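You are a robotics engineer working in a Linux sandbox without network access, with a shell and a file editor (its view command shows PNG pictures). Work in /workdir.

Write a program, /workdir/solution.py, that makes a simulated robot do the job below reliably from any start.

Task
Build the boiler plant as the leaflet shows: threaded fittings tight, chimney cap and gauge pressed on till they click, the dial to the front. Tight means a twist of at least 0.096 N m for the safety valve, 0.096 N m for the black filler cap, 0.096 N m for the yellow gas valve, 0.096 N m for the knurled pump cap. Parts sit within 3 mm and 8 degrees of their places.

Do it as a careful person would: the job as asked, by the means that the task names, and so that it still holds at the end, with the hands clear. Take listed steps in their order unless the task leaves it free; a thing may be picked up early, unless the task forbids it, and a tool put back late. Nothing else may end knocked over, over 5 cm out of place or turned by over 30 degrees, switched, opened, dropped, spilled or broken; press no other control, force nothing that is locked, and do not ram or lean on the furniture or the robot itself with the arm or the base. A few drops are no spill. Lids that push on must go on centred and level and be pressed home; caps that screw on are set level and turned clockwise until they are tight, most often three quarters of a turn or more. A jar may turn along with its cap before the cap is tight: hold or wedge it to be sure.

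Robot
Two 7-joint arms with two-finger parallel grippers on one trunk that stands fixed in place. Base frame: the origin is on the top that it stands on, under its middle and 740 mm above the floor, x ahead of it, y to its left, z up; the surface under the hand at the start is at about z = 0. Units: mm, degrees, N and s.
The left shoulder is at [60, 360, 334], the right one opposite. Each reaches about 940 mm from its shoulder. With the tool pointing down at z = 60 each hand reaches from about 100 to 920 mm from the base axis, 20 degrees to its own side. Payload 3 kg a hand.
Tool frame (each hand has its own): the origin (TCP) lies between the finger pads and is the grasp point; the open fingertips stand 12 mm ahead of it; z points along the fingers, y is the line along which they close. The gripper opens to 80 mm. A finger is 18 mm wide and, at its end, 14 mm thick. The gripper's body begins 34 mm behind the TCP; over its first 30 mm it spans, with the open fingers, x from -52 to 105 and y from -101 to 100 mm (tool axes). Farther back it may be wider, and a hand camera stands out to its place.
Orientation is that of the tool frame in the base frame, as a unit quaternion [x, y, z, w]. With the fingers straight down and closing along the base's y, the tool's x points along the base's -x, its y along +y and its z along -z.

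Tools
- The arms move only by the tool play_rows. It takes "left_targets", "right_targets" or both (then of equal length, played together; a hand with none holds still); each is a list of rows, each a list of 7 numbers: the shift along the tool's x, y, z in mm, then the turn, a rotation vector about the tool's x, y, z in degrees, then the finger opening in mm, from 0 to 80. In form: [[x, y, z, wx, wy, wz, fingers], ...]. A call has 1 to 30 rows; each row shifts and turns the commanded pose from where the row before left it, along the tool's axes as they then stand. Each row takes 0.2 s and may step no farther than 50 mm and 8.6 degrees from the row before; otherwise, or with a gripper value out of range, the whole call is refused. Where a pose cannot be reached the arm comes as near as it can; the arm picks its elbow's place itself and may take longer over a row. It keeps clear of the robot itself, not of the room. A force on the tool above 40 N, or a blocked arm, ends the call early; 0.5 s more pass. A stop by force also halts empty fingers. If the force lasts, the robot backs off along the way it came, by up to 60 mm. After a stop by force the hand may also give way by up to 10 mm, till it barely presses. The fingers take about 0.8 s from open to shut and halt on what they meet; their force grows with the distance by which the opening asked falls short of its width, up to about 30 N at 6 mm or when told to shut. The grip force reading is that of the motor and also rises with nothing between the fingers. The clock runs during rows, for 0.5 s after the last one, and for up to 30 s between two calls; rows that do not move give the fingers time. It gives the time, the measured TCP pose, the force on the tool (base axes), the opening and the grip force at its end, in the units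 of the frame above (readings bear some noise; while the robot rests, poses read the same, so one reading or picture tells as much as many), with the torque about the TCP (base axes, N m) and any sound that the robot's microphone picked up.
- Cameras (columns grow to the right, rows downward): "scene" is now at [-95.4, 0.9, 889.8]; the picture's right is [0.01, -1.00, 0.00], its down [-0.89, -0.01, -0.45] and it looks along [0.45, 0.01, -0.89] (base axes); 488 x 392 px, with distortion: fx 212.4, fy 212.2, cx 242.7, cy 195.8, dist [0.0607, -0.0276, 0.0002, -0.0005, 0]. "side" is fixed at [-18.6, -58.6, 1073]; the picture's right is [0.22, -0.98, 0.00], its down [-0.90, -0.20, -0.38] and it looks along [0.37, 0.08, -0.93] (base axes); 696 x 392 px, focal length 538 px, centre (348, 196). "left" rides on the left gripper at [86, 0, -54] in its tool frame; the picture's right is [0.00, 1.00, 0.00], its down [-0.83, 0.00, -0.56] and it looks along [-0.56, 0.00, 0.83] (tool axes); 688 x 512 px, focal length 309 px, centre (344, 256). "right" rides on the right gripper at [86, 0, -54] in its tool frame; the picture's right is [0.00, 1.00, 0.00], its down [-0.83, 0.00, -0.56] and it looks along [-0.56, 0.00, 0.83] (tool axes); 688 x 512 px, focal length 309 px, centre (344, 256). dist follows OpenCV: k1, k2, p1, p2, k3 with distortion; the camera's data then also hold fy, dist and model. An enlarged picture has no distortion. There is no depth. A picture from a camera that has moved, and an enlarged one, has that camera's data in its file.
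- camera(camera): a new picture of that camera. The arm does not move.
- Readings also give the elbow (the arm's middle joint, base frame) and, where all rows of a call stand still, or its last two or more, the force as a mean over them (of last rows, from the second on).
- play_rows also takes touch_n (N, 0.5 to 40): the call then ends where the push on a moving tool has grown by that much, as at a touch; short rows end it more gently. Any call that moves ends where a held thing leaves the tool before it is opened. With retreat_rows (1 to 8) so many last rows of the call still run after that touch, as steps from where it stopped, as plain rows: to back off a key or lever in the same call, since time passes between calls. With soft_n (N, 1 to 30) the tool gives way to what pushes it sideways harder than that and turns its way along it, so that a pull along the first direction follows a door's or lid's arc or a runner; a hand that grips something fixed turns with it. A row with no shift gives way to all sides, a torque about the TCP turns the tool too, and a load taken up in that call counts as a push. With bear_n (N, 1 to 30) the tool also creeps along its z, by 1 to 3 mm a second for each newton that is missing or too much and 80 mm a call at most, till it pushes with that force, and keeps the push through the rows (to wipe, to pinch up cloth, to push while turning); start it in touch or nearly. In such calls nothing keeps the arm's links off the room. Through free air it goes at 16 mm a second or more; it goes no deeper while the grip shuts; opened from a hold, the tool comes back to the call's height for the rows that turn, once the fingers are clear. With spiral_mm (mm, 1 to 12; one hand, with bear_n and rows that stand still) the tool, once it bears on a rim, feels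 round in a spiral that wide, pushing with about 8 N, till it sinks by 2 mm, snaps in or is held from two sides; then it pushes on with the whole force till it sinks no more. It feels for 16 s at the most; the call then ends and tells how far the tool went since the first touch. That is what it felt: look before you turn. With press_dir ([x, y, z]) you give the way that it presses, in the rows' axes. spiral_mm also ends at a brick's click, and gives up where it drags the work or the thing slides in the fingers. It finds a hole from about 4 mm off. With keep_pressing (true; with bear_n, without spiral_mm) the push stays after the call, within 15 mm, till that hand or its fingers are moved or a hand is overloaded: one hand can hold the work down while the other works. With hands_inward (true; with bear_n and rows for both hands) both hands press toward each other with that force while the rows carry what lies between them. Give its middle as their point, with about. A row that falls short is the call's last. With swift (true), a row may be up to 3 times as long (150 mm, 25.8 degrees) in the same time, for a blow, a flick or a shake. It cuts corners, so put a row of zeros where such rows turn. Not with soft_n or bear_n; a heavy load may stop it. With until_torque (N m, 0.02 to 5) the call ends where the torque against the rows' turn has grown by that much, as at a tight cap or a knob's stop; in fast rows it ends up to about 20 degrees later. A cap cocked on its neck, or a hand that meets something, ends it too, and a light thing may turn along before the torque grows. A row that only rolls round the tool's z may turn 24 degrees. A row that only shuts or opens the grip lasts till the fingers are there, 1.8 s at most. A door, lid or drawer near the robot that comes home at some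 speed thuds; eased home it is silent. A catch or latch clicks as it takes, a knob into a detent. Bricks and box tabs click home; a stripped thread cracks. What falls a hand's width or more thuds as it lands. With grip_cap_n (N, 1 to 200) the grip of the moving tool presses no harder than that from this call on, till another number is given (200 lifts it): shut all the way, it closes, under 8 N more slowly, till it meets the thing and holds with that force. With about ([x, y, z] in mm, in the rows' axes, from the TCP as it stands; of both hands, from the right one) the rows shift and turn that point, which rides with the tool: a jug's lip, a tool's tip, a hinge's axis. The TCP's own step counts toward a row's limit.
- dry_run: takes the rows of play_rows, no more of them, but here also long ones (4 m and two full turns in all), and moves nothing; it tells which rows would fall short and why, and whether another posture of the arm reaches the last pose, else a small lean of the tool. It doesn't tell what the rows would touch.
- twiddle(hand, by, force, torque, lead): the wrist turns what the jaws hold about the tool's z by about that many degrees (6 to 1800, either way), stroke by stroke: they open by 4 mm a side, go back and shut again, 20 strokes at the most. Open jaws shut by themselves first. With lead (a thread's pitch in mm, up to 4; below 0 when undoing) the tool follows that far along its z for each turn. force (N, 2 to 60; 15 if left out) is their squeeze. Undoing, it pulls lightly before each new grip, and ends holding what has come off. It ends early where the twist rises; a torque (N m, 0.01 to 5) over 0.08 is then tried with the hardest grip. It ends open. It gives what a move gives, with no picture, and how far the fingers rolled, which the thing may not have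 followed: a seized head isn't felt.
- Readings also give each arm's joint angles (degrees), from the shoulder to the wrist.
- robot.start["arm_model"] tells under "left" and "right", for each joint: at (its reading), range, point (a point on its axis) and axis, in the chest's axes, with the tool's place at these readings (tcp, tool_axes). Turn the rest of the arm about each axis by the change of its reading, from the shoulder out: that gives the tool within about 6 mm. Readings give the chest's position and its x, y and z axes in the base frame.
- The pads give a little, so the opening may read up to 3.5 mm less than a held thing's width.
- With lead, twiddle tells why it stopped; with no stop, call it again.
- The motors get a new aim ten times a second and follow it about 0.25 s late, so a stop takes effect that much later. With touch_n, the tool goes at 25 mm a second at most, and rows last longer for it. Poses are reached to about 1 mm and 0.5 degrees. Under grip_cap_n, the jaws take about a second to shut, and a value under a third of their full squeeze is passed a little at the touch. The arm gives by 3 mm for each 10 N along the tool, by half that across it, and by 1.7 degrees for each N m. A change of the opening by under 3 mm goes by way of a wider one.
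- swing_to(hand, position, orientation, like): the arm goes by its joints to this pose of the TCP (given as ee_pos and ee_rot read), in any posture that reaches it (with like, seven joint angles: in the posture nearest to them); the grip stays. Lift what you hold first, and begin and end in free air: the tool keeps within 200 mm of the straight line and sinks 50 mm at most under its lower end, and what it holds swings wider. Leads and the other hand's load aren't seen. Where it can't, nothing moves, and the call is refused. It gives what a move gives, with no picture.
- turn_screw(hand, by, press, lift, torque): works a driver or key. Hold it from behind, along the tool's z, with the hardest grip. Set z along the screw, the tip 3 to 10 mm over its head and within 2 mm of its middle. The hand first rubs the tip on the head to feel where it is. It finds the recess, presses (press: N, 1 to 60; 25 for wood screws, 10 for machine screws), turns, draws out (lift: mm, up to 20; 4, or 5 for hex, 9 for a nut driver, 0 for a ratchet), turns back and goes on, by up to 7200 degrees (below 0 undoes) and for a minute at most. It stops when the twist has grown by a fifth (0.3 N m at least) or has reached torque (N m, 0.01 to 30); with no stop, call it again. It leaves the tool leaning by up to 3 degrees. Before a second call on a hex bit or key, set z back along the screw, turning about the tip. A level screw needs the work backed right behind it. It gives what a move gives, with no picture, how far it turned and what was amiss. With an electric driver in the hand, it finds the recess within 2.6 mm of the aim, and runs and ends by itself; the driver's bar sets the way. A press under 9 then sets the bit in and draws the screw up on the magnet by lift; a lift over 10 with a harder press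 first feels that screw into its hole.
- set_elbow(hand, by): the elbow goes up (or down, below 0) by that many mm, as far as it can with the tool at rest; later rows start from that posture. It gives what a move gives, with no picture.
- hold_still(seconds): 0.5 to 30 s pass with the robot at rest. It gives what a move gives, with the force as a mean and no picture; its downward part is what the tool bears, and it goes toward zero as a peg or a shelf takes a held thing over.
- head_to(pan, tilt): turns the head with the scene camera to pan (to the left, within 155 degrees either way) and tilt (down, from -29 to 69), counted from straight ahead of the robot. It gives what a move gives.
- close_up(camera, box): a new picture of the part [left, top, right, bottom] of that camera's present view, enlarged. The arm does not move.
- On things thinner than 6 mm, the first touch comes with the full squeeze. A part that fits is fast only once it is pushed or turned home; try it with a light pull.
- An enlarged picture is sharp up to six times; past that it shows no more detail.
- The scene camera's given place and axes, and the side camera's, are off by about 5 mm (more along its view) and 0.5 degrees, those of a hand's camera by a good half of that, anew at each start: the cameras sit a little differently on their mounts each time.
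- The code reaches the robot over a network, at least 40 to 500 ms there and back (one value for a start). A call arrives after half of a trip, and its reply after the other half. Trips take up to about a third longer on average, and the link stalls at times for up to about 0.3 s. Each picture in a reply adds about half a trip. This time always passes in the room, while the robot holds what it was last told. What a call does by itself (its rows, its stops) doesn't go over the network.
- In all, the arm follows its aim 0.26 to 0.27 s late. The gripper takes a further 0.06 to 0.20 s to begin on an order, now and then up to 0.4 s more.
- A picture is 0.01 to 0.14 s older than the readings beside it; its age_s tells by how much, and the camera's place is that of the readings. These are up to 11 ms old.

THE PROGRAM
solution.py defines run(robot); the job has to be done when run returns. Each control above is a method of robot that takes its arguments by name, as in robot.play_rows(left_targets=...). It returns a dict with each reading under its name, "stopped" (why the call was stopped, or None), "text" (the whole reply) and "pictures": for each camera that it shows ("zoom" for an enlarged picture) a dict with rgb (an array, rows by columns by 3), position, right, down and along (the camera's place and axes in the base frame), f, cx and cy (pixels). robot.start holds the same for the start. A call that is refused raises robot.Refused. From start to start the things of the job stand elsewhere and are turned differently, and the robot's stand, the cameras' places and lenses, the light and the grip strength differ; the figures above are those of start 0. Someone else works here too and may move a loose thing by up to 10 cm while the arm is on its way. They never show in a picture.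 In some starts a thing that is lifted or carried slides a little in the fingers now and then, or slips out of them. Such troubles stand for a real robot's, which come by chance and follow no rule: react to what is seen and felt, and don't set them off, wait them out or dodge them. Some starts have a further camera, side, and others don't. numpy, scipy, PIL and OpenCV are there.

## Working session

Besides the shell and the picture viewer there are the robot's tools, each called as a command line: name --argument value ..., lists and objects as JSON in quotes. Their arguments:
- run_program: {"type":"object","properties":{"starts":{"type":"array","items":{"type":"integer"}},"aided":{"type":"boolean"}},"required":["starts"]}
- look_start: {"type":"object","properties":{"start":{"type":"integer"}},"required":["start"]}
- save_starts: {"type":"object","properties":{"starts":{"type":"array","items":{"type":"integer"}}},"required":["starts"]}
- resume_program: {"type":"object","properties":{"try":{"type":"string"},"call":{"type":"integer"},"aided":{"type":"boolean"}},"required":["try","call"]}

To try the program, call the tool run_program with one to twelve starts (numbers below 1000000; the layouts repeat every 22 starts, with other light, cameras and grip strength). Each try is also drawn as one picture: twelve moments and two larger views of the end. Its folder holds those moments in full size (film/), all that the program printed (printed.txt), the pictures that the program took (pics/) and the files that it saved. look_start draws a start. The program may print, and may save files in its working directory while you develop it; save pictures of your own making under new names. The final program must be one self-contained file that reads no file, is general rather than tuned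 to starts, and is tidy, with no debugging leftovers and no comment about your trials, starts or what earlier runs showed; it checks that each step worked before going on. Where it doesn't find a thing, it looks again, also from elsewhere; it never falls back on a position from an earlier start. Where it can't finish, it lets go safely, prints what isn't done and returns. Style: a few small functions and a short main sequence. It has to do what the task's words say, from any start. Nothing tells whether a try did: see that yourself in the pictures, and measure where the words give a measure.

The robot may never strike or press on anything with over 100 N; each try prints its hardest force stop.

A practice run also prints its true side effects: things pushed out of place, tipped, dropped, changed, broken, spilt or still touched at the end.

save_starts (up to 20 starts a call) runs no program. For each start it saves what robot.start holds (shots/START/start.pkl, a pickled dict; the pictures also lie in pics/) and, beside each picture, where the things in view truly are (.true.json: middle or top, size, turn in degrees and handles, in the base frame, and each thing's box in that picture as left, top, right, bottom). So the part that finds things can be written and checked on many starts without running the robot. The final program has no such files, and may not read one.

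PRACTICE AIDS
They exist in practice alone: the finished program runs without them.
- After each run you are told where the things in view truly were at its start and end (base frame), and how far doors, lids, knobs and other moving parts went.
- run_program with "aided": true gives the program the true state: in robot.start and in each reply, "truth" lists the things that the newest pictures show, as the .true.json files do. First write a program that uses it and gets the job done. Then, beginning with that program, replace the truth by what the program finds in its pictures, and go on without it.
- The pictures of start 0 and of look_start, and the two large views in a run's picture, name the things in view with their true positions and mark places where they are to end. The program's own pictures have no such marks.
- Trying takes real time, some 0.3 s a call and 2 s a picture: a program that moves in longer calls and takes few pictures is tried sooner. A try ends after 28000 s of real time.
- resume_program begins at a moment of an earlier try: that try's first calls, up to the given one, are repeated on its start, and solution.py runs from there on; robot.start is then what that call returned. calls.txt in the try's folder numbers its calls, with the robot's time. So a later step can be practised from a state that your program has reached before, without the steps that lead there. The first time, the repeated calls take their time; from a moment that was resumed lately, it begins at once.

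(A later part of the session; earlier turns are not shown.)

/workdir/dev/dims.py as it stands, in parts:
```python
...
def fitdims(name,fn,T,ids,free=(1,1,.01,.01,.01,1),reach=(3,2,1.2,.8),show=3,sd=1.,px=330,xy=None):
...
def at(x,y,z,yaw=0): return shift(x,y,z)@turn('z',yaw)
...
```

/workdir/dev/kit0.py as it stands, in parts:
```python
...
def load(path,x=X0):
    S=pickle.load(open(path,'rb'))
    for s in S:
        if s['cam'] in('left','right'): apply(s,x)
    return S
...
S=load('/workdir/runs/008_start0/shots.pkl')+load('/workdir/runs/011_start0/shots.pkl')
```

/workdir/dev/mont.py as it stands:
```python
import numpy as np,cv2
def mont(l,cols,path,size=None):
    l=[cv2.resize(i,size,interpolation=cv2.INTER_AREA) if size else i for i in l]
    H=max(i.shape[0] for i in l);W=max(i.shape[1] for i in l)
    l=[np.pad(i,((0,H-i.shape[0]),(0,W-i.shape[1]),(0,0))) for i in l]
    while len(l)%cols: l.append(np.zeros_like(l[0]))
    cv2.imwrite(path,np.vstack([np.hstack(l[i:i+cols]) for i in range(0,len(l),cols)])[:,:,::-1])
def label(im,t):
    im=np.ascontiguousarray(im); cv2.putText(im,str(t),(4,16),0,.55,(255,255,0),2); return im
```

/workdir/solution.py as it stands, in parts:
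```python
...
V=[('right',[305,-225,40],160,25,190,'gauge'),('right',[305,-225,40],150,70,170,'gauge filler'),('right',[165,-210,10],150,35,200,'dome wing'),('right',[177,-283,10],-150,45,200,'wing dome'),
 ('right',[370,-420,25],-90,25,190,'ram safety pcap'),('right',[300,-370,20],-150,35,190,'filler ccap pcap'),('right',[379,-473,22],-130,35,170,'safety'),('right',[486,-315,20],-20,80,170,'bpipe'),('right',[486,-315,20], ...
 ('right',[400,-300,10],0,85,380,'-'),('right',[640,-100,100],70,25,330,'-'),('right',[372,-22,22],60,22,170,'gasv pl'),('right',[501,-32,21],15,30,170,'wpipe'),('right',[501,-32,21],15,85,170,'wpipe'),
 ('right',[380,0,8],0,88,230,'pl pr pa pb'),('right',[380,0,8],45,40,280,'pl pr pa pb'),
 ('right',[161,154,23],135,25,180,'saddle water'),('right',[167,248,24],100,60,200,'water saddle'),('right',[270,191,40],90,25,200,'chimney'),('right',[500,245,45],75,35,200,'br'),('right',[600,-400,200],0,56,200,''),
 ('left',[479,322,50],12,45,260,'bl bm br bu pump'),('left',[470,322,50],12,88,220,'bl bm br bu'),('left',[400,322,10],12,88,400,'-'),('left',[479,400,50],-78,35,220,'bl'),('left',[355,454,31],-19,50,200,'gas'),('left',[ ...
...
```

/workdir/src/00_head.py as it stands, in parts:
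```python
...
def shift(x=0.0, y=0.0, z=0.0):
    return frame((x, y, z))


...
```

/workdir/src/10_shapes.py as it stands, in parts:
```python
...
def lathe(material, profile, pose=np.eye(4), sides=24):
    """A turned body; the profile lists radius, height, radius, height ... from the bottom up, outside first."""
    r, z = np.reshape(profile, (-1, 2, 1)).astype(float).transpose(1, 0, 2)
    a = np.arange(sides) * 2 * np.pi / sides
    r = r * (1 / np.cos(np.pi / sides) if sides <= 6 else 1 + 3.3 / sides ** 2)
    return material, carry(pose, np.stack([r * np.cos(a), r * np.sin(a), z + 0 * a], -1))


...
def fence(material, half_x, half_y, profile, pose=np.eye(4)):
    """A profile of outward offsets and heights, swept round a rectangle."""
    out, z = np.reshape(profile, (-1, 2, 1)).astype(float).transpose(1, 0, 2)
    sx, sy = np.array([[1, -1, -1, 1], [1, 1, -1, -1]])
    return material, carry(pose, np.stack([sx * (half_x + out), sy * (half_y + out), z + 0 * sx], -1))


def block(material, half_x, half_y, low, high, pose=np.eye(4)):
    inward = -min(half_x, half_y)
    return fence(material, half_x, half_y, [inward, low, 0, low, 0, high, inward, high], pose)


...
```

View /workdir/tmp/leaf.png

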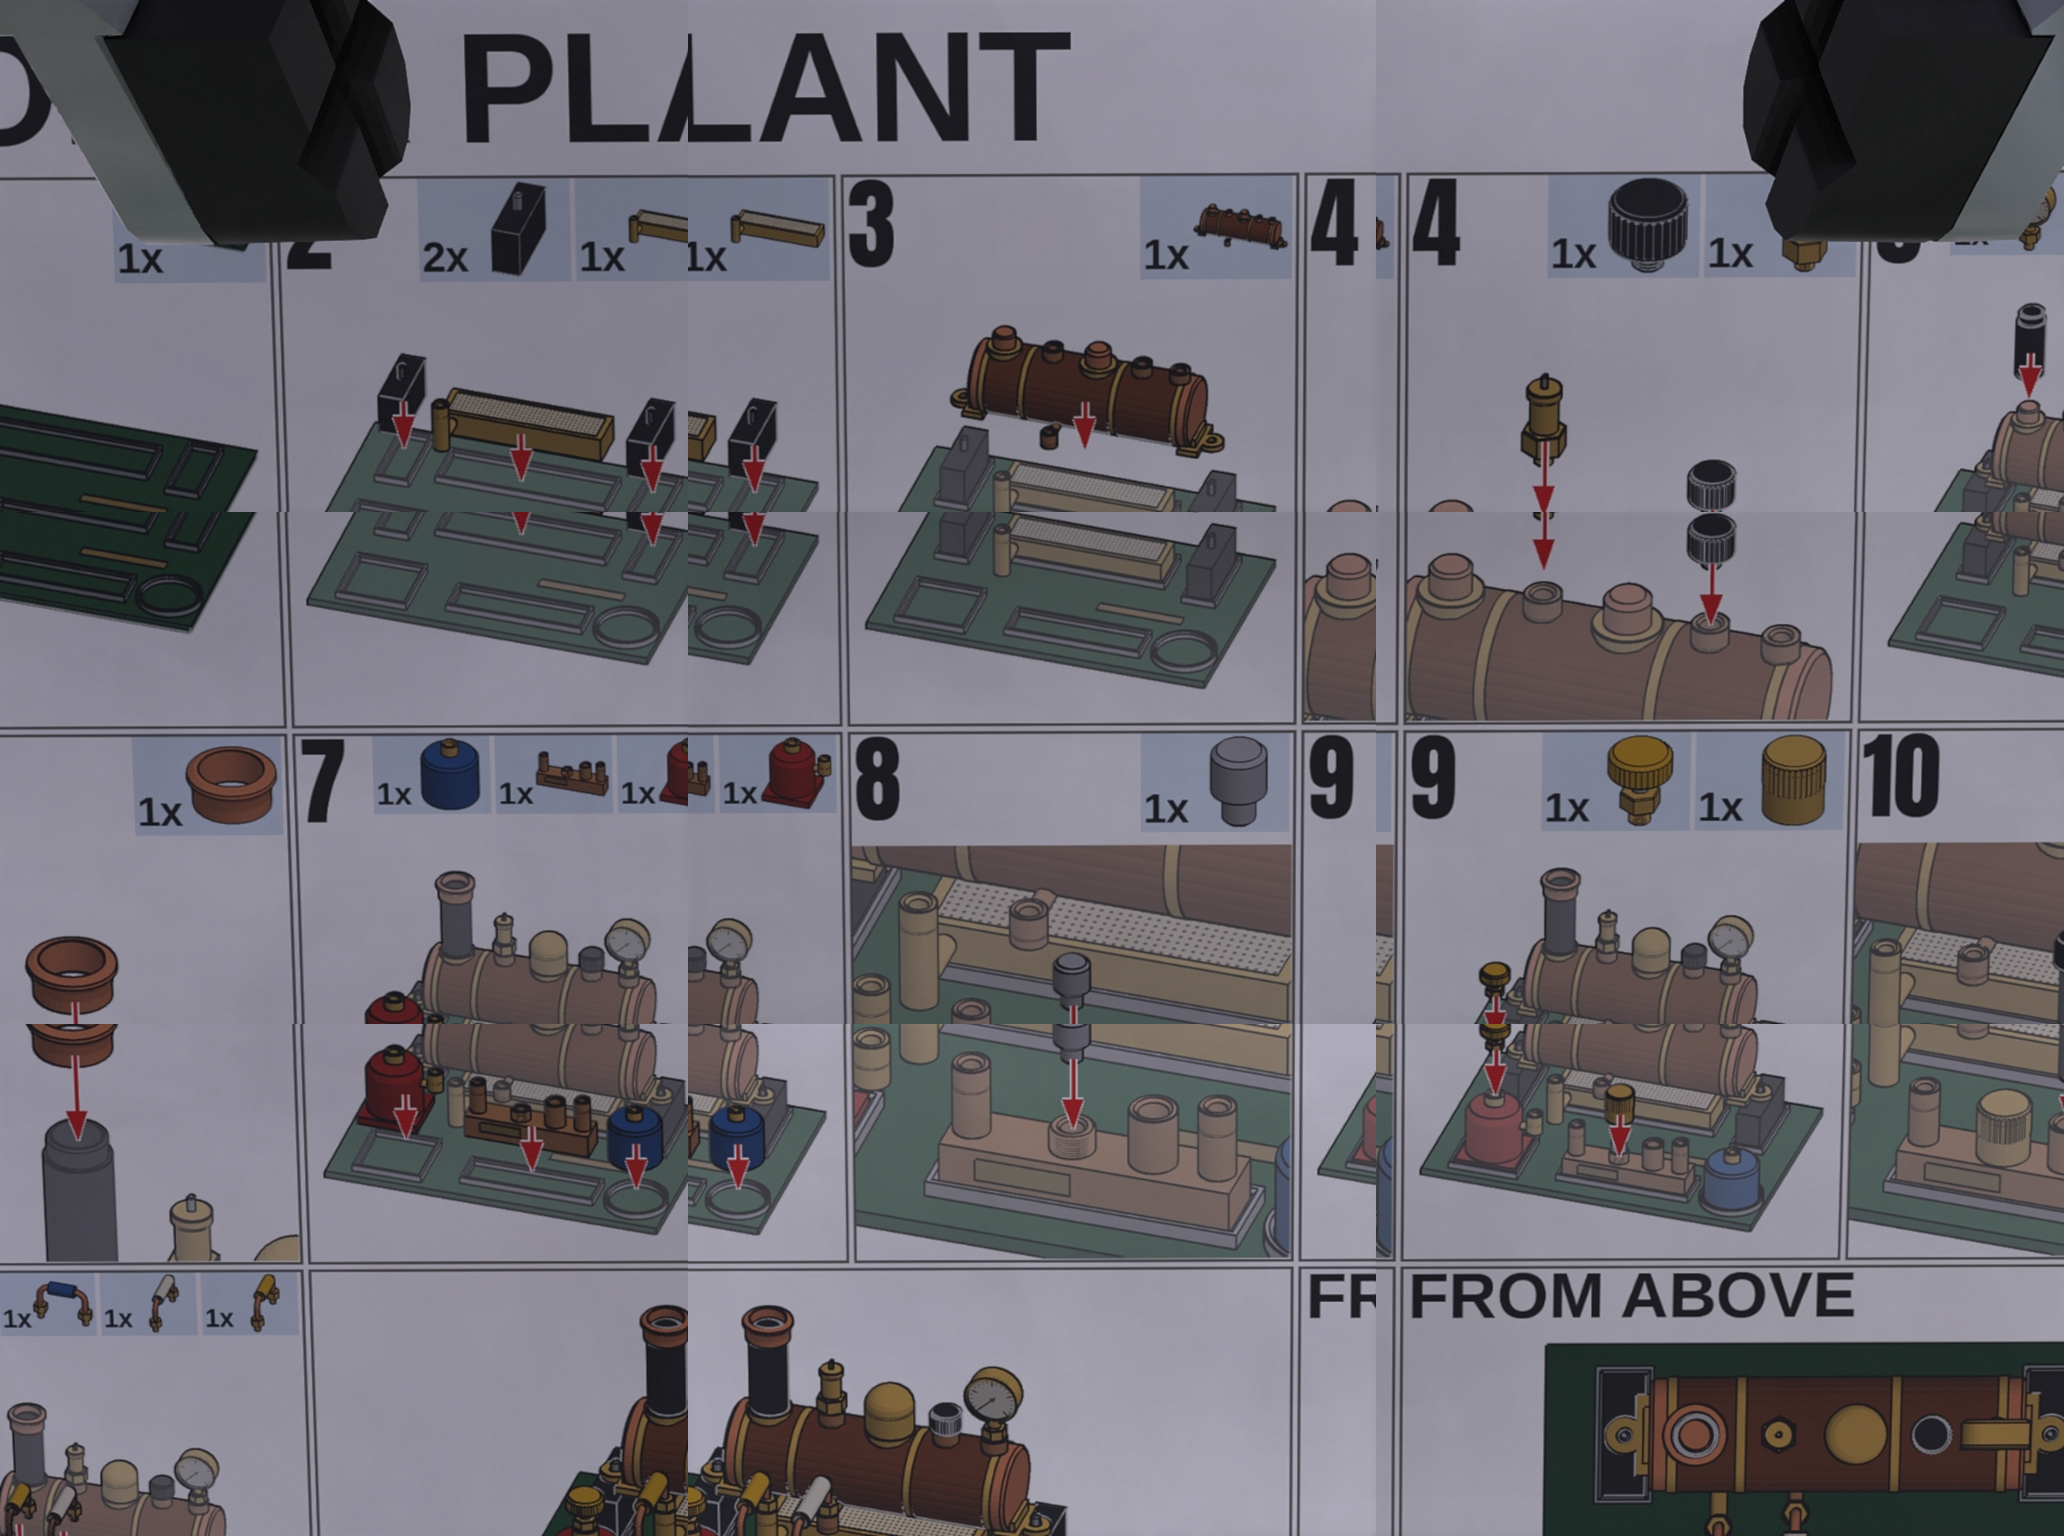

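View /workdir/start0/pics/000_side.png

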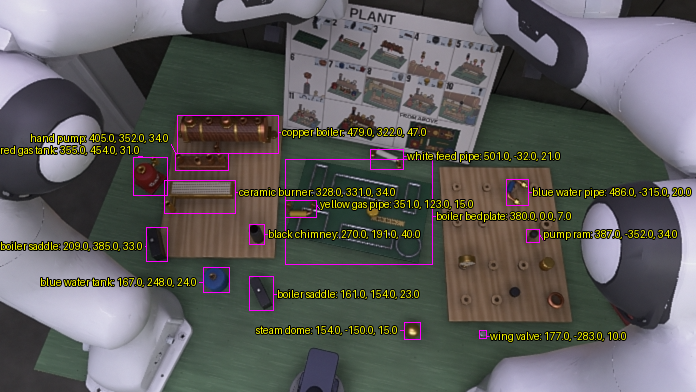

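```bash
cd /workdir; cat dev/calib0.py dev/ba.py; ls shots/0 shots/0/pics; python3 -c "
import json
d=json.load(open('shots/0/pics/'+[f for f in __import__('os').listdir('shots/0/pics') if 'scene.true' in f][0]))
print(type(d))
for t in (d if isinstance(d,list) else d.get('things',d)): print(t)
"
```

```text
import pickle,numpy as np,cv2,sys,itertools
from scipy.spatial.transform import Rotation as Rot
from scipy.optimize import least_squares
def Rof(s):
    u,_,v=np.linalg.svd(np.stack([s['right'],s['down'],s['along']],1)); return u@v
def calibrate(F,usef=True):
    sift=cv2.SIFT_create(3000,contrastThreshold=0.015)
    K=[]
    for s in F:
        g=cv2.cvtColor(s['rgb'],cv2.COLOR_RGB2GRAY); m=np.full(g.shape,255,np.uint8); m[470:]=0; m[325:,:240]=0; m[325:,450:]=0
        k,d=sift.detectAndCompute(g,m); K.append((np.array([p.pt for p in k])+0.25,d))
    M=[]
    for i,j in itertools.combinations(range(len(F)),2):
        mm=cv2.BFMatcher().knnMatch(K[i][1],K[j][1],k=2)
        mm=[a for a,b in mm if a.distance<0.7*b.distance]
        for a in mm: M.append((i,j,*K[i][0][a.queryIdx],*K[j][0][a.trainIdx]))
    M=np.array(M); I=M[:,0].astype(int); J=M[:,1].astype(int)
    hand=np.array([s['cam']=='right' for s in F]).astype(int)
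    R0=np.array([Rof(s) for s in F]); P0=np.array([s['position'] for s in F]); f0=np.array([s['f'] for s in F])
    def res(x,sel,pts=False):
        x=x.reshape(2,-1)[hand]
        R=R0@Rot.from_rotvec(np.radians(x[:,3:6])).as_matrix(); P=P0+np.einsum('nij,nj->ni',R0,x[:,:3]); f=f0+(x[:,6] if usef else 0)
        def ray(I,uv):
            d=np.einsum('nij,nj->ni',R[I],np.c_[(uv-[344,256])/f[I,None],np.ones(len(I))]); return d/np.linalg.norm(d,axis=1)[:,None]
        a=ray(I[sel],M[sel,2:4]); b=ray(J[sel],M[sel,4:6]); w=P[J[sel]]-P[I[sel]]
        n=np.cross(a,b); nn=(n*n).sum(1)
        ta=(np.cross(w,b)*n).sum(1)/nn; tb=(np.cross(w,a)*n).sum(1)/nn
        if pts: return P[I[sel]]+a*ta[:,None],ta,tb,np.sqrt(nn)
        return (w*n).sum(1)/np.sqrt(nn)/np.hypot(ta,tb)*309
    x=np.zeros(14); al=np.ones(len(M),bool)
    X,ta,tb,sn=res(x,al,True); ok=(ta>80)&(tb>80)&(ta<700)&(tb<700)&(sn>.1)&(X[:,2]>-15)
    for th in (6,1.5,0.8):
        sel=ok&(abs(res(x,al))<th)
        o=least_squares(lambda x:np.r_[res(x,sel),x*0.01],x,loss='soft_l1',f_scale=.2); x=o.x
        print(sel.sum(),np.median(abs(res(x,sel))).round(3),x.reshape(2,-1).round(2).tolist())
    print('sd',(np.sqrt(np.diag(np.linalg.inv(o.jac.T@o.jac)))*0.25).reshape(2,-1).round(3).tolist())
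    X=res(x,sel,True)[0]; print(np.histogram(X[:,2],np.arange(-2,12,.5))[0])
    return x.reshape(2,-1)
def apply(s,x):
    x=x[int(s['cam']=='right')]; R=Rof(s)
    s['R']=R@Rot.from_rotvec(np.radians(x[3:6])).as_matrix(); s['P']=s['position']+R@x[:3]
if __name__=='__main__':
    S=pickle.load(open(sys.argv[1],'rb'))
    F=[s for s in S if s['tag']=='full']
    calibrate(F); x=calibrate(F,False)
    for s in S: apply(s,x)
    pickle.dump(S,open(sys.argv[2],'wb'))
import pickle,numpy as np,cv2,sys,itertools
from scipy.spatial.transform import Rotation as Rot
from scipy.optimize import least_squares
from calib0 import Rof
np.set_printoptions(suppress=True,linewidth=150)
S=pickle.load(open(sys.argv[1],'rb')); F=[s for s in S if s['tag']=='full']
# rectify every picture on the leaflet plane and track corners
sift=cv2.SIFT_create(3000,contrastThreshold=0.02)
K=[sift.detectAndCompute(cv2.cvtColor(s['rgb'],7),None) for s in F]
def ray(s,uv): return np.c_[(uv-[344,256])/s['f'],np.ones(len(uv))]@s['R'].T
mm=[a for a,b in cv2.BFMatcher().knnMatch(K[0][1],K[3][1],k=2) if a.distance<.7*b.distance]
a=ray(F[0],np.array([K[0][0][m.queryIdx].pt for m in mm])+.25); b=ray(F[3],np.array([K[3][0][m.trainIdx].pt for m in mm])+.25)
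w=F[3]['P']-F[0]['P']; n=np.cross(a,b); X=F[0]['P']+a*((np.cross(w,b)*n).sum(1)/(n*n).sum(1))[:,None]
X=X[(X[:,2]>20)&(X[:,2]<200)&(abs(X[:,1])<170)&(X[:,0]>500)]
for th in (50,10,3,2):
    c=X.mean(0); V=np.linalg.svd(X-c)[2]; X=X[abs((X-c)@V[2])<th]
print(len(X),c,V[2])
e1=np.array([0,-1.,0]); e1-=V[2]*(e1@V[2]); e1/=np.linalg.norm(e1); e2=np.cross(V[2],e1); e2*=-np.sign(e2[2]); sc=.6
O=c-e1*200-e2*150
def H(s): return np.array([[s['f'],0,343.5],[0,s['f'],255.5],[0,0,1]])@s['R'].T@np.c_[e1*sc,e2*sc,O-s['P']]
W=[];Mk=[]
for s in F:
    g=cv2.cvtColor(s['rgb'],7).astype('f4'); m=np.ones(g.shape,'f4'); m[465:]=0; m[322:,:245]=0; m[322:,445:]=0
    g=cv2.warpPerspective(g,H(s),(666,500),flags=cv2.INTER_CUBIC|cv2.WARP_INVERSE_MAP); g=cv2.GaussianBlur(g,(0,0),2)
    W.append(g); Mk.append(cv2.erode(cv2.warpPerspective(m,H(s),(666,500),flags=cv2.WARP_INVERSE_MAP),np.ones((50,50)))>.99)
cv2.imwrite('/workdir/tmp/w.png',np.hstack(W[:3]))
ref=3
m=np.zeros((500,666),np.uint8); m[60:400,100:570]=1
pts=cv2.goodFeaturesToTrack(W[ref],150,.01,18,mask=m*Mk[ref],blockSize=15)[:,0].astype(int)
obs=[]
for i,s in enumerate(F):
    for k,(u,v) in enumerate(pts):
        if not Mk[i][v,u]: continue
        r=cv2.matchTemplate(W[i][v-24:v+25,u-24:u+25],W[ref][v-16:v+17,u-16:u+17],cv2.TM_CCOEFF_NORMED); y,x=np.unravel_index(r.argmax(),r.shape)
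        if r.max()<.93 or not(0<x<16 and 0<y<16): continue
        q=r[y-1:y+2,x-1:x+2]; g=np.array([q[1,2]-q[1,0],q[2,1]-q[0,1]])/2; hx=(q[2,2]+q[0,0]-q[0,2]-q[2,0])/4
        d=-np.linalg.solve([[q[1,2]+q[1,0]-2*q[1,1],hx],[hx,q[2,1]+q[0,1]-2*q[1,1]]],g)
        p=H(s)@[u+x-8+d[0],v+y-8+d[1],1]; obs.append((i,k,*(p[:2]/p[2]+.5)))
obs=np.array(obs); I=obs[:,0].astype(int); J=obs[:,1].astype(int); print(np.bincount(I))
hand=np.array([s['cam']=='right' for s in F]).astype(int)
R0=np.array([Rof(s) for s in F]); P0=np.array([s['position'] for s in F]); f0=np.array([s['f'] for s in F])
N=len(F); X0=O+pts[:,:1]*e1*sc+pts[:,1:]*e2*sc
def res(z,wp,wi):
    x=z[:20].reshape(2,10)[hand]; e=z[20:20+6*N].reshape(N,6); pl=z[20+6*N:23+6*N]; dd=z[23+6*N:].reshape(-1,2)
    X=X0+dd[:,:1]*e1+dd[:,1:]*e2+(pl[0]+pl[1]*(pts[:,:1]-333)/300+pl[2]*(pts[:,1:]-250)/300)*V[2]
    y=x[:,:6]+e
    R=R0@Rot.from_rotvec(np.radians(y[:,3:6])).as_matrix(); P=P0+np.einsum('nij,nj->ni',R0,y[:,:3])
    d=np.einsum('nji,nj->ni',R[I],X[J]-P[I]); d=d[:,:2]/d[:,2:]
    d=d*(1+x[I,9:10]*.01*(d*d).sum(1)[:,None])
    return np.r_[(d*(f0[I]+x[I,6])[:,None]+[344,256]+x[I,7:9]-obs[:,2:]).ravel(),(e*[1,1,1,5,5,5]).ravel()*wp,z[:20].reshape(2,10)[:,6:].ravel()*wi,z*1e-3]
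for wp,wi in ((1e3,1e3),(1e3,.01),(.1,1e3),(.1,.1)):
    o=least_squares(res,np.zeros(23+6*N+2*len(pts)),args=(wp,wi),loss='linear',method='lm'); r=o.fun[:2*len(I)]
    print('wp',wp,'wi',wi,'rms',r.std().round(3),'med',np.median(abs(r)).round(3)); print(o.x[:20].reshape(2,10).round(2))
    if wp<1 and wi>1: print(o.x[20:20+6*N].reshape(N,6).round(2))
shots/0:
pics
start.pkl

shots/0/pics:
000_left.json
000_left.png
000_left.true.json
000_right.json
000_right.png
000_right.true.json
000_scene.json
000_scene.png
000_scene.true.json
000_side.json
000_side.png
000_side.true.json
<class 'dict'>
{'name': 'boiler bedplate', 'centre': [380.0, 0.0, 7.0], 'size': [280.0, 180.0, 14.0], 'yaw': -90.0, 'tilt': 0, 'foot_top_z': [0.0, 14.0], 'box': [214, 173, 275, 208]}
{'name': 'ceramic burner', 'centre': [328.0, 331.0, 34.0], 'size': [132.0, 70.0, 48.0], 'yaw': -78.0, 'tilt': 0, 'foot_top_z': [10.0, 58.0], 'box': [155, 188, 187, 207]}
{'name': 'boiler saddle', 'centre': [209.0, 385.0, 33.0], 'size': [20.0, 60.0, 46.0], 'yaw': -59.0, 'tilt': 0, 'foot_top_z': [10.0, 56.0], 'box': [148, 214, 161, 229]}
{'name': 'boiler saddle', 'centre': [161.0, 154.0, 23.0], 'size': [20.0, 60.0, 46.0], 'yaw': 131.0, 'tilt': 0, 'foot_top_z': [0.0, 46.0], 'box': [201, 226, 214, 241]}
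{'name': 'copper boiler', 'centre': [479.0, 322.0, 47.0], 'size': [223.0, 74.0, 73.0], 'yaw': -78.0, 'tilt': 0, 'foot_top_z': [10.0, 83.0], 'box': [156, 157, 202, 178]}
{'name': 'steam dome', 'centre': [154.0, -150.0, 15.0], 'size': [30.0, 30.0, 30.0], 'yaw': 99.0, 'tilt': 0, 'foot_top_z': [0.0, 30.0], 'box': [275, 232, 283, 241]}
{'name': 'black chimney', 'centre': [270.0, 191.0, 40.0], 'size': [24.0, 24.0, 60.0], 'yaw': -78.0, 'tilt': 0, 'foot_top_z': [10.0, 70.0], 'box': [197, 203, 204, 213]}
{'name': 'red gas tank', 'centre': [355.0, 454.0, 31.0], 'size': [66.0, 50.0, 61.0], 'yaw': -19.0, 'tilt': 0, 'foot_top_z': [0.0, 61.0], 'box': [137, 183, 154, 202]}
{'name': 'blue water tank', 'centre': [167.0, 248.0, 24.0], 'size': [44.0, 44.0, 48.0], 'yaw': -126.0, 'tilt': 0, 'foot_top_z': [0.0, 48.0], 'box': [180, 226, 192, 238]}
{'name': 'hand pump', 'centre': [405.0, 352.0, 34.0], 'size': [104.0, 24.0, 48.0], 'yaw': -78.0, 'tilt': 0, 'foot_top_z': [10.0, 58.0], 'box': [157, 176, 182, 188]}
{'name': 'wing valve', 'centre': [177.0, -283.0, 10.0], 'size': [12.0, 12.0, 19.0], 'yaw': -138.0, 'tilt': 0, 'foot_top_z': [0.0, 19.0]}
{'name': 'pump ram', 'centre': [387.0, -352.0, 34.0], 'size': [16.0, 16.0, 47.0], 'yaw': -9.0, 'tilt': 0, 'foot_top_z': [10.0, 57.0], 'box': [318, 183, 324, 189]}
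{'name': 'yellow gas pipe', 'centre': [351.0, 123.0, 15.0], 'size': [64.0, 13.0, 42.0], 'yaw': 99.0, 'tilt': 70, 'foot_top_z': [-4.0, 33.0], 'box': [211, 189, 225, 198]}
{'name': 'white feed pipe', 'centre': [501.0, -32.0, 21.0], 'size': [76.0, 13.0, 42.0], 'yaw': -104.0, 'tilt': 0, 'foot_top_z': [0.0, 42.0], 'box': [244, 163, 259, 171]}
{'name': 'blue water pipe', 'centre': [486.0, -315.0, 20.0], 'size': [55.0, 13.0, 42.0], 'yaw': 166.0, 'tilt': 72, 'foot_top_z': [8.0, 33.0], 'box': [305, 165, 314, 175]}
{'name': 'safety valve', 'centre': [379.0, -473.0, 22.0], 'size': [16.0, 18.0, 43.0], 'yaw': -77.0, 'tilt': 0, 'foot_top_z': [0.0, 43.0], 'box': [344, 186, 350, 193]}
```

```bash
cd /workdir; cat > dev/v1.py <<'E'
exec(open('/workdir/dev/kit0.py').read())
ids=[int(a) for a in sys.argv[2:]]
mont([label(cv2.convertScaleAbs(S[i]['rgb'][::-1,::-1],alpha=1.4),i) for i in ids],int(sys.argv[1]),'/workdir/tmp/a.png')
E
python3 dev/v1.py 3 1 3 106 112 113 114 115 119 120
```

```text
(no output)
```

View /workdir/tmp/a.png

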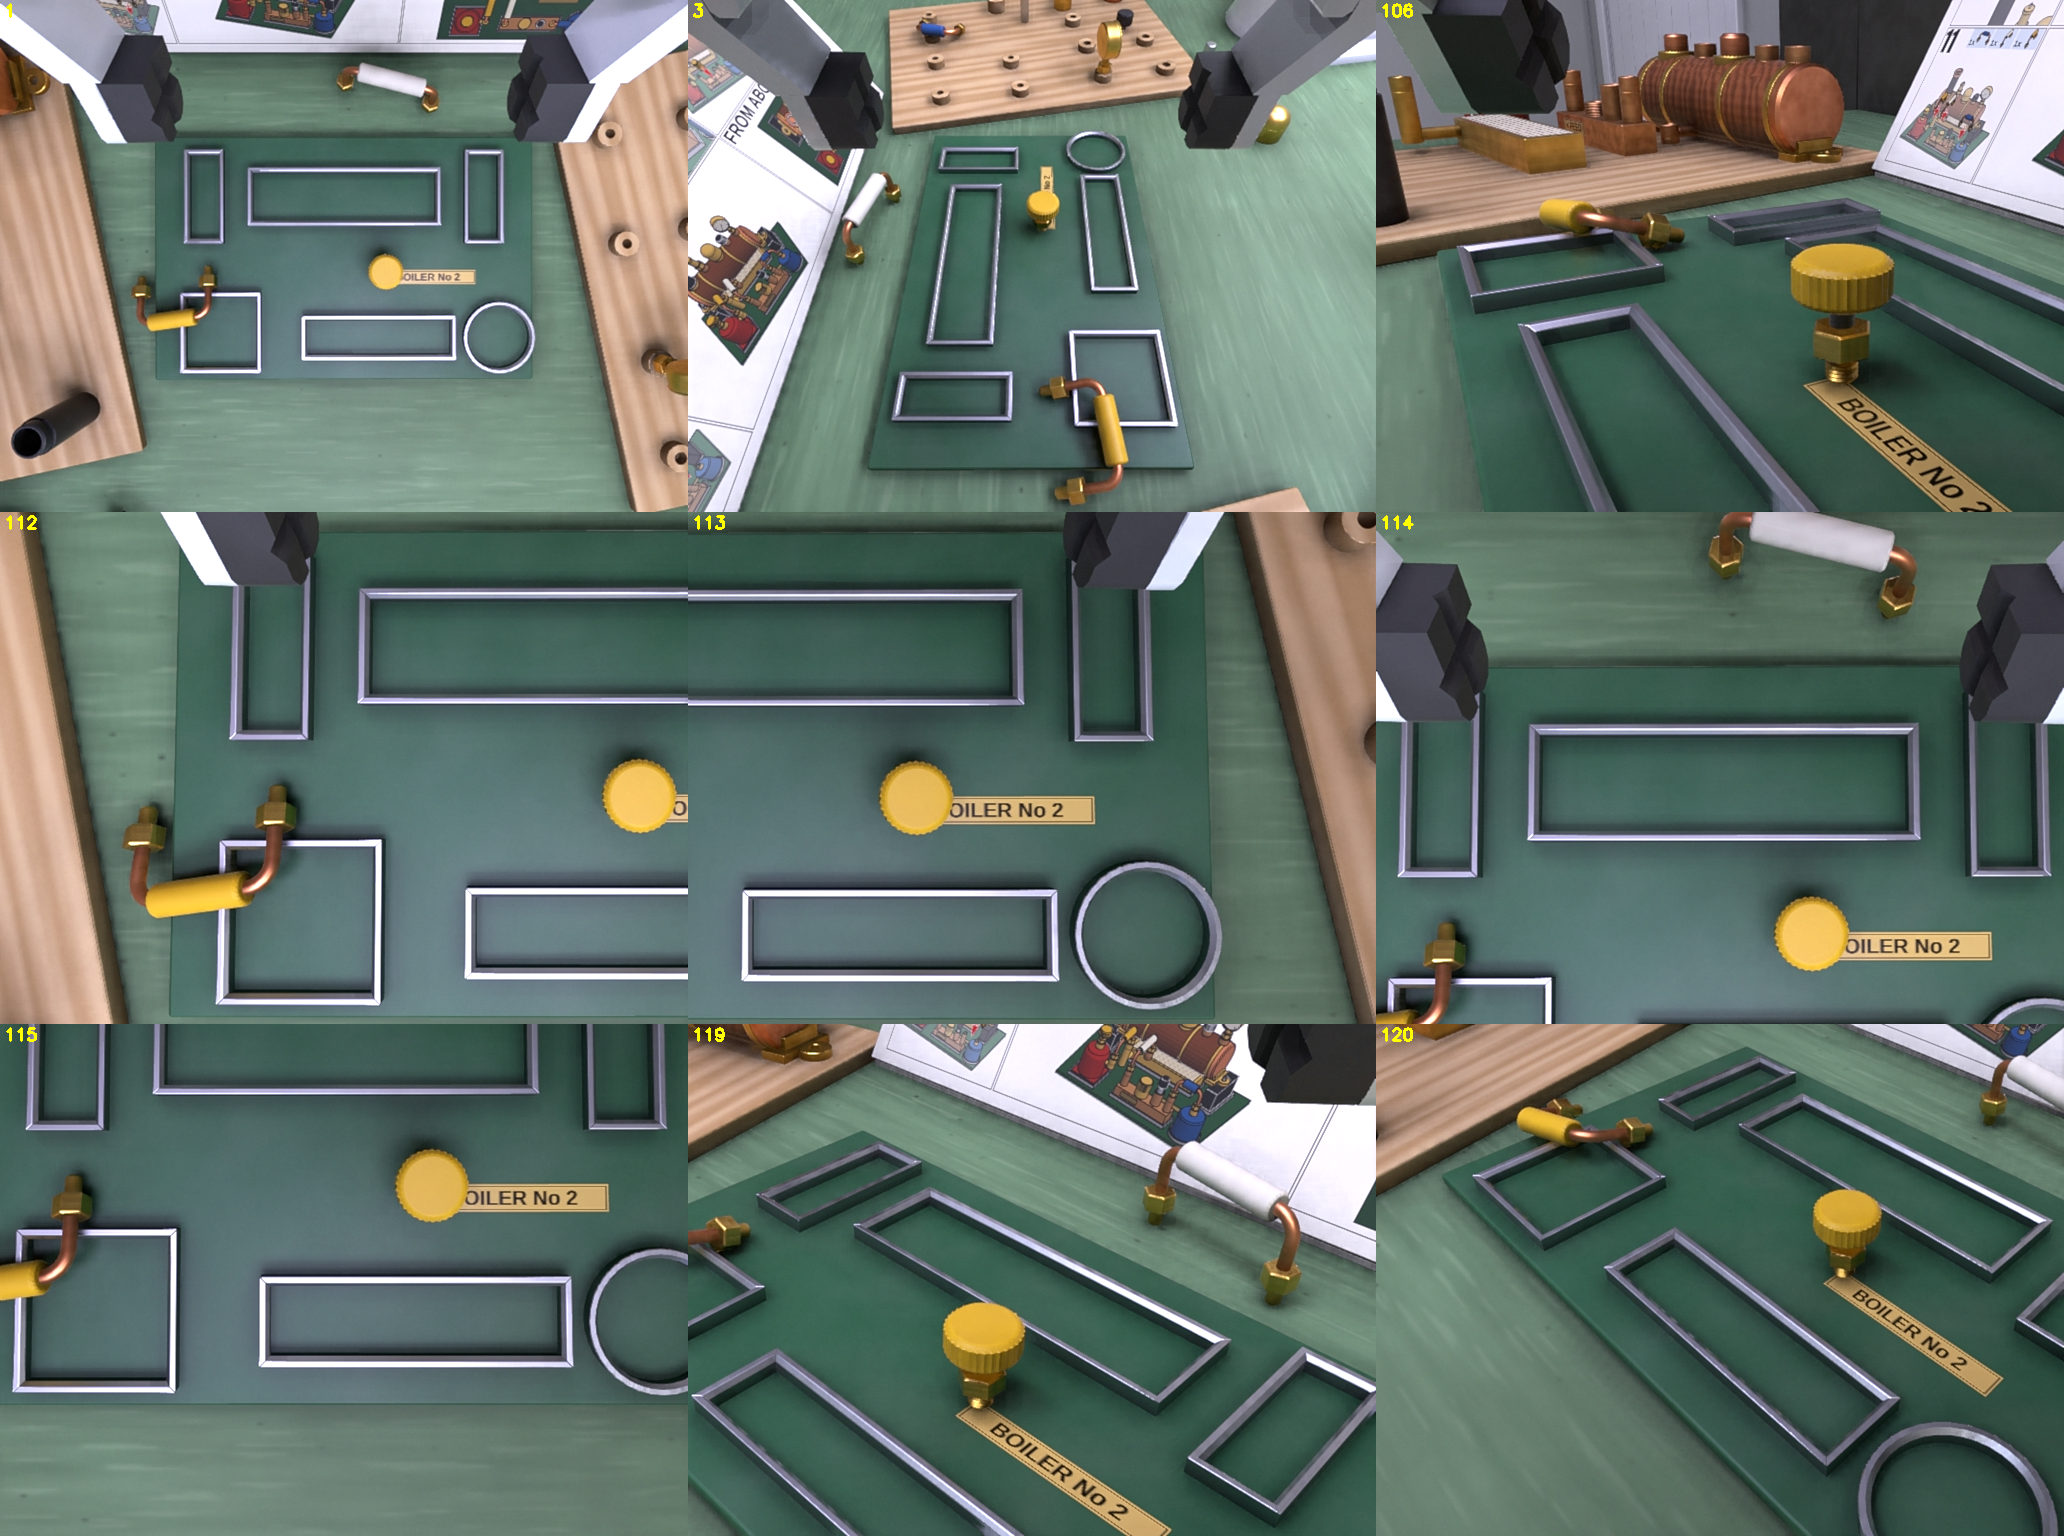

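```bash
cd /workdir; cat > dev/d2.py <<'E'
exec(open('/workdir/dev/dims.py').read())
def plate(V):
    w,c,h=V('w',3.5),V('c',2.),V('h',14)
    prof=[w,8,w,h,c,h,0,h-c,0,8]
    def F(n,x,y,a,b): return fence(STEEL,V(n+'a',a),V(n+'b',b),prof,shift(V(n+'x',x),V(n+'y',y)))
    r=V('r',22.5)
    return [block(GREEN,V('X',140),V('Y',90),0,V('Z',8)),F('s',-102,38,10.5,30.5),F('t',102,38,10.5,30.5),F('b',0,44,66.5,17),F('g',-90,-54,25.5,25.5),F('p',25,-58,52.5,12.5),
      lathe(STEEL,[r+w,8,r+w,h,r+c,h,r,h-c,r,8],shift(V('wx',112),V('wy',-58)),48),block(BRASS,V('na',28),V('nb',5),7,8.2,shift(V('nx',67),V('ny',-14)))]
o,T=fitdims('plate',plate,at(380,0,0,-90),[113,115,119,120,112,114,117,118,106,1,3],free=(.001,.001,.001,.001,.001,.001),reach=(3,2,1.5,1,.8),show=4,px=900)
mont(o,2,'/workdir/tmp/a.png')
E
python3 dev/d2.py
```

```text
plate support 0.39 [380.  -0.  -0.] yaw -90.0 tilt 0.0 off 0.47 w=3.67 c=1.41 h=13.73 r=22.35 X=139.22 Y=89.18 Z=7.21 sa=10.43 sb=31.41 sx=-101.42 sy=38.10 ta=10.47 tb=31.42 tx=102.59 ty=38.51 ba=66.43 bb=17.47 bx=0.57 by=44.87 ga=25.43 gb=25.41 gx=-89.38 gy=-54.24 pa=52.44 pb=12.45 px=25.66 py=-58.18 wx=113.75 wy=-58.05 na=28.57 nb=5.22 nx=67.77 ny=-14.06
```

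View /workdir/tmp/a.png

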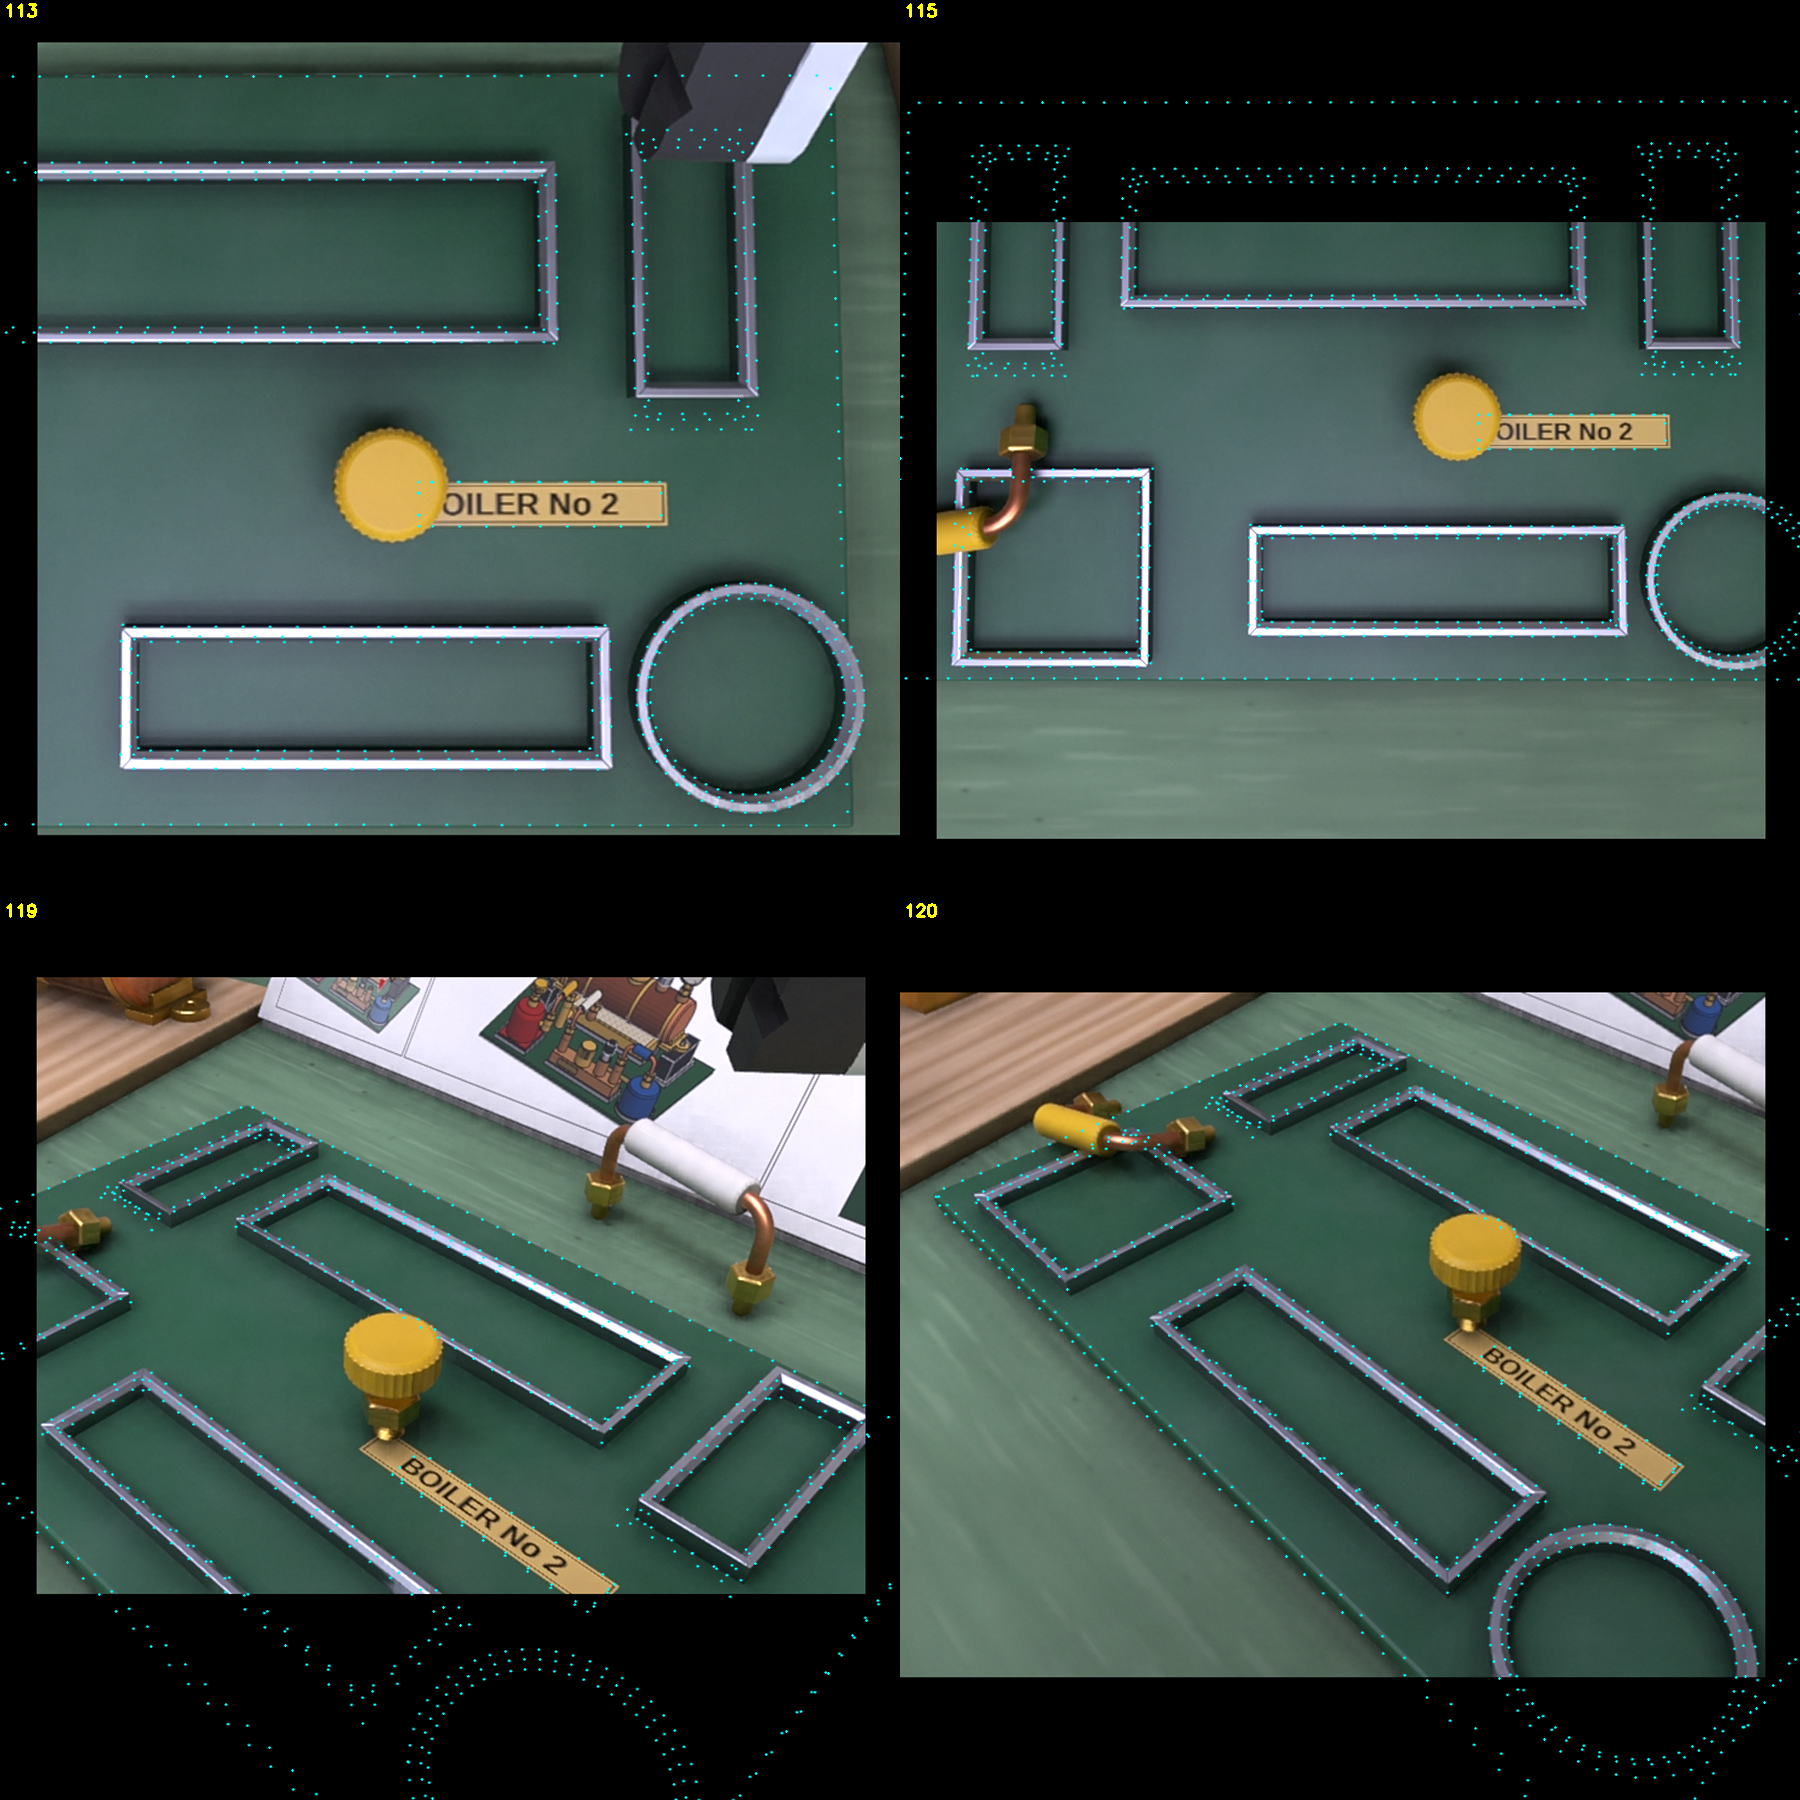

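```bash
cd /workdir; sed -i "s/F('s',-102,38,/F('s',-101.5,45,/; s/F('t',102,38,/F('t',102.5,45,/; s/F('b',0,44,66.5,17)/F('b',.5,45,66.5,17.5)/; s/V('wx',112)/V('wx',113.5)/" dev/d2.py; python3 dev/d2.py;  python3 dev/v1.py 3 129 135 141 130 136 127 131 137 132 138 14 22
```

```text
plate support 0.41 [380.  -0.  -0.] yaw -90.0 tilt 0.0 off 0.46 w=3.67 c=1.42 h=13.72 r=22.36 X=139.22 Y=89.19 Z=7.21 sa=10.42 sb=30.38 sx=-101.42 sy=44.75 ta=10.47 tb=30.54 tx=102.61 ty=45.11 ba=66.44 bb=17.47 bx=0.57 by=44.89 ga=25.43 gb=25.41 gx=-89.38 gy=-54.24 pa=52.45 pb=12.45 px=25.67 py=-58.17 wx=113.77 wy=-58.04 na=28.56 nb=5.22 nx=67.79 ny=-14.06
```

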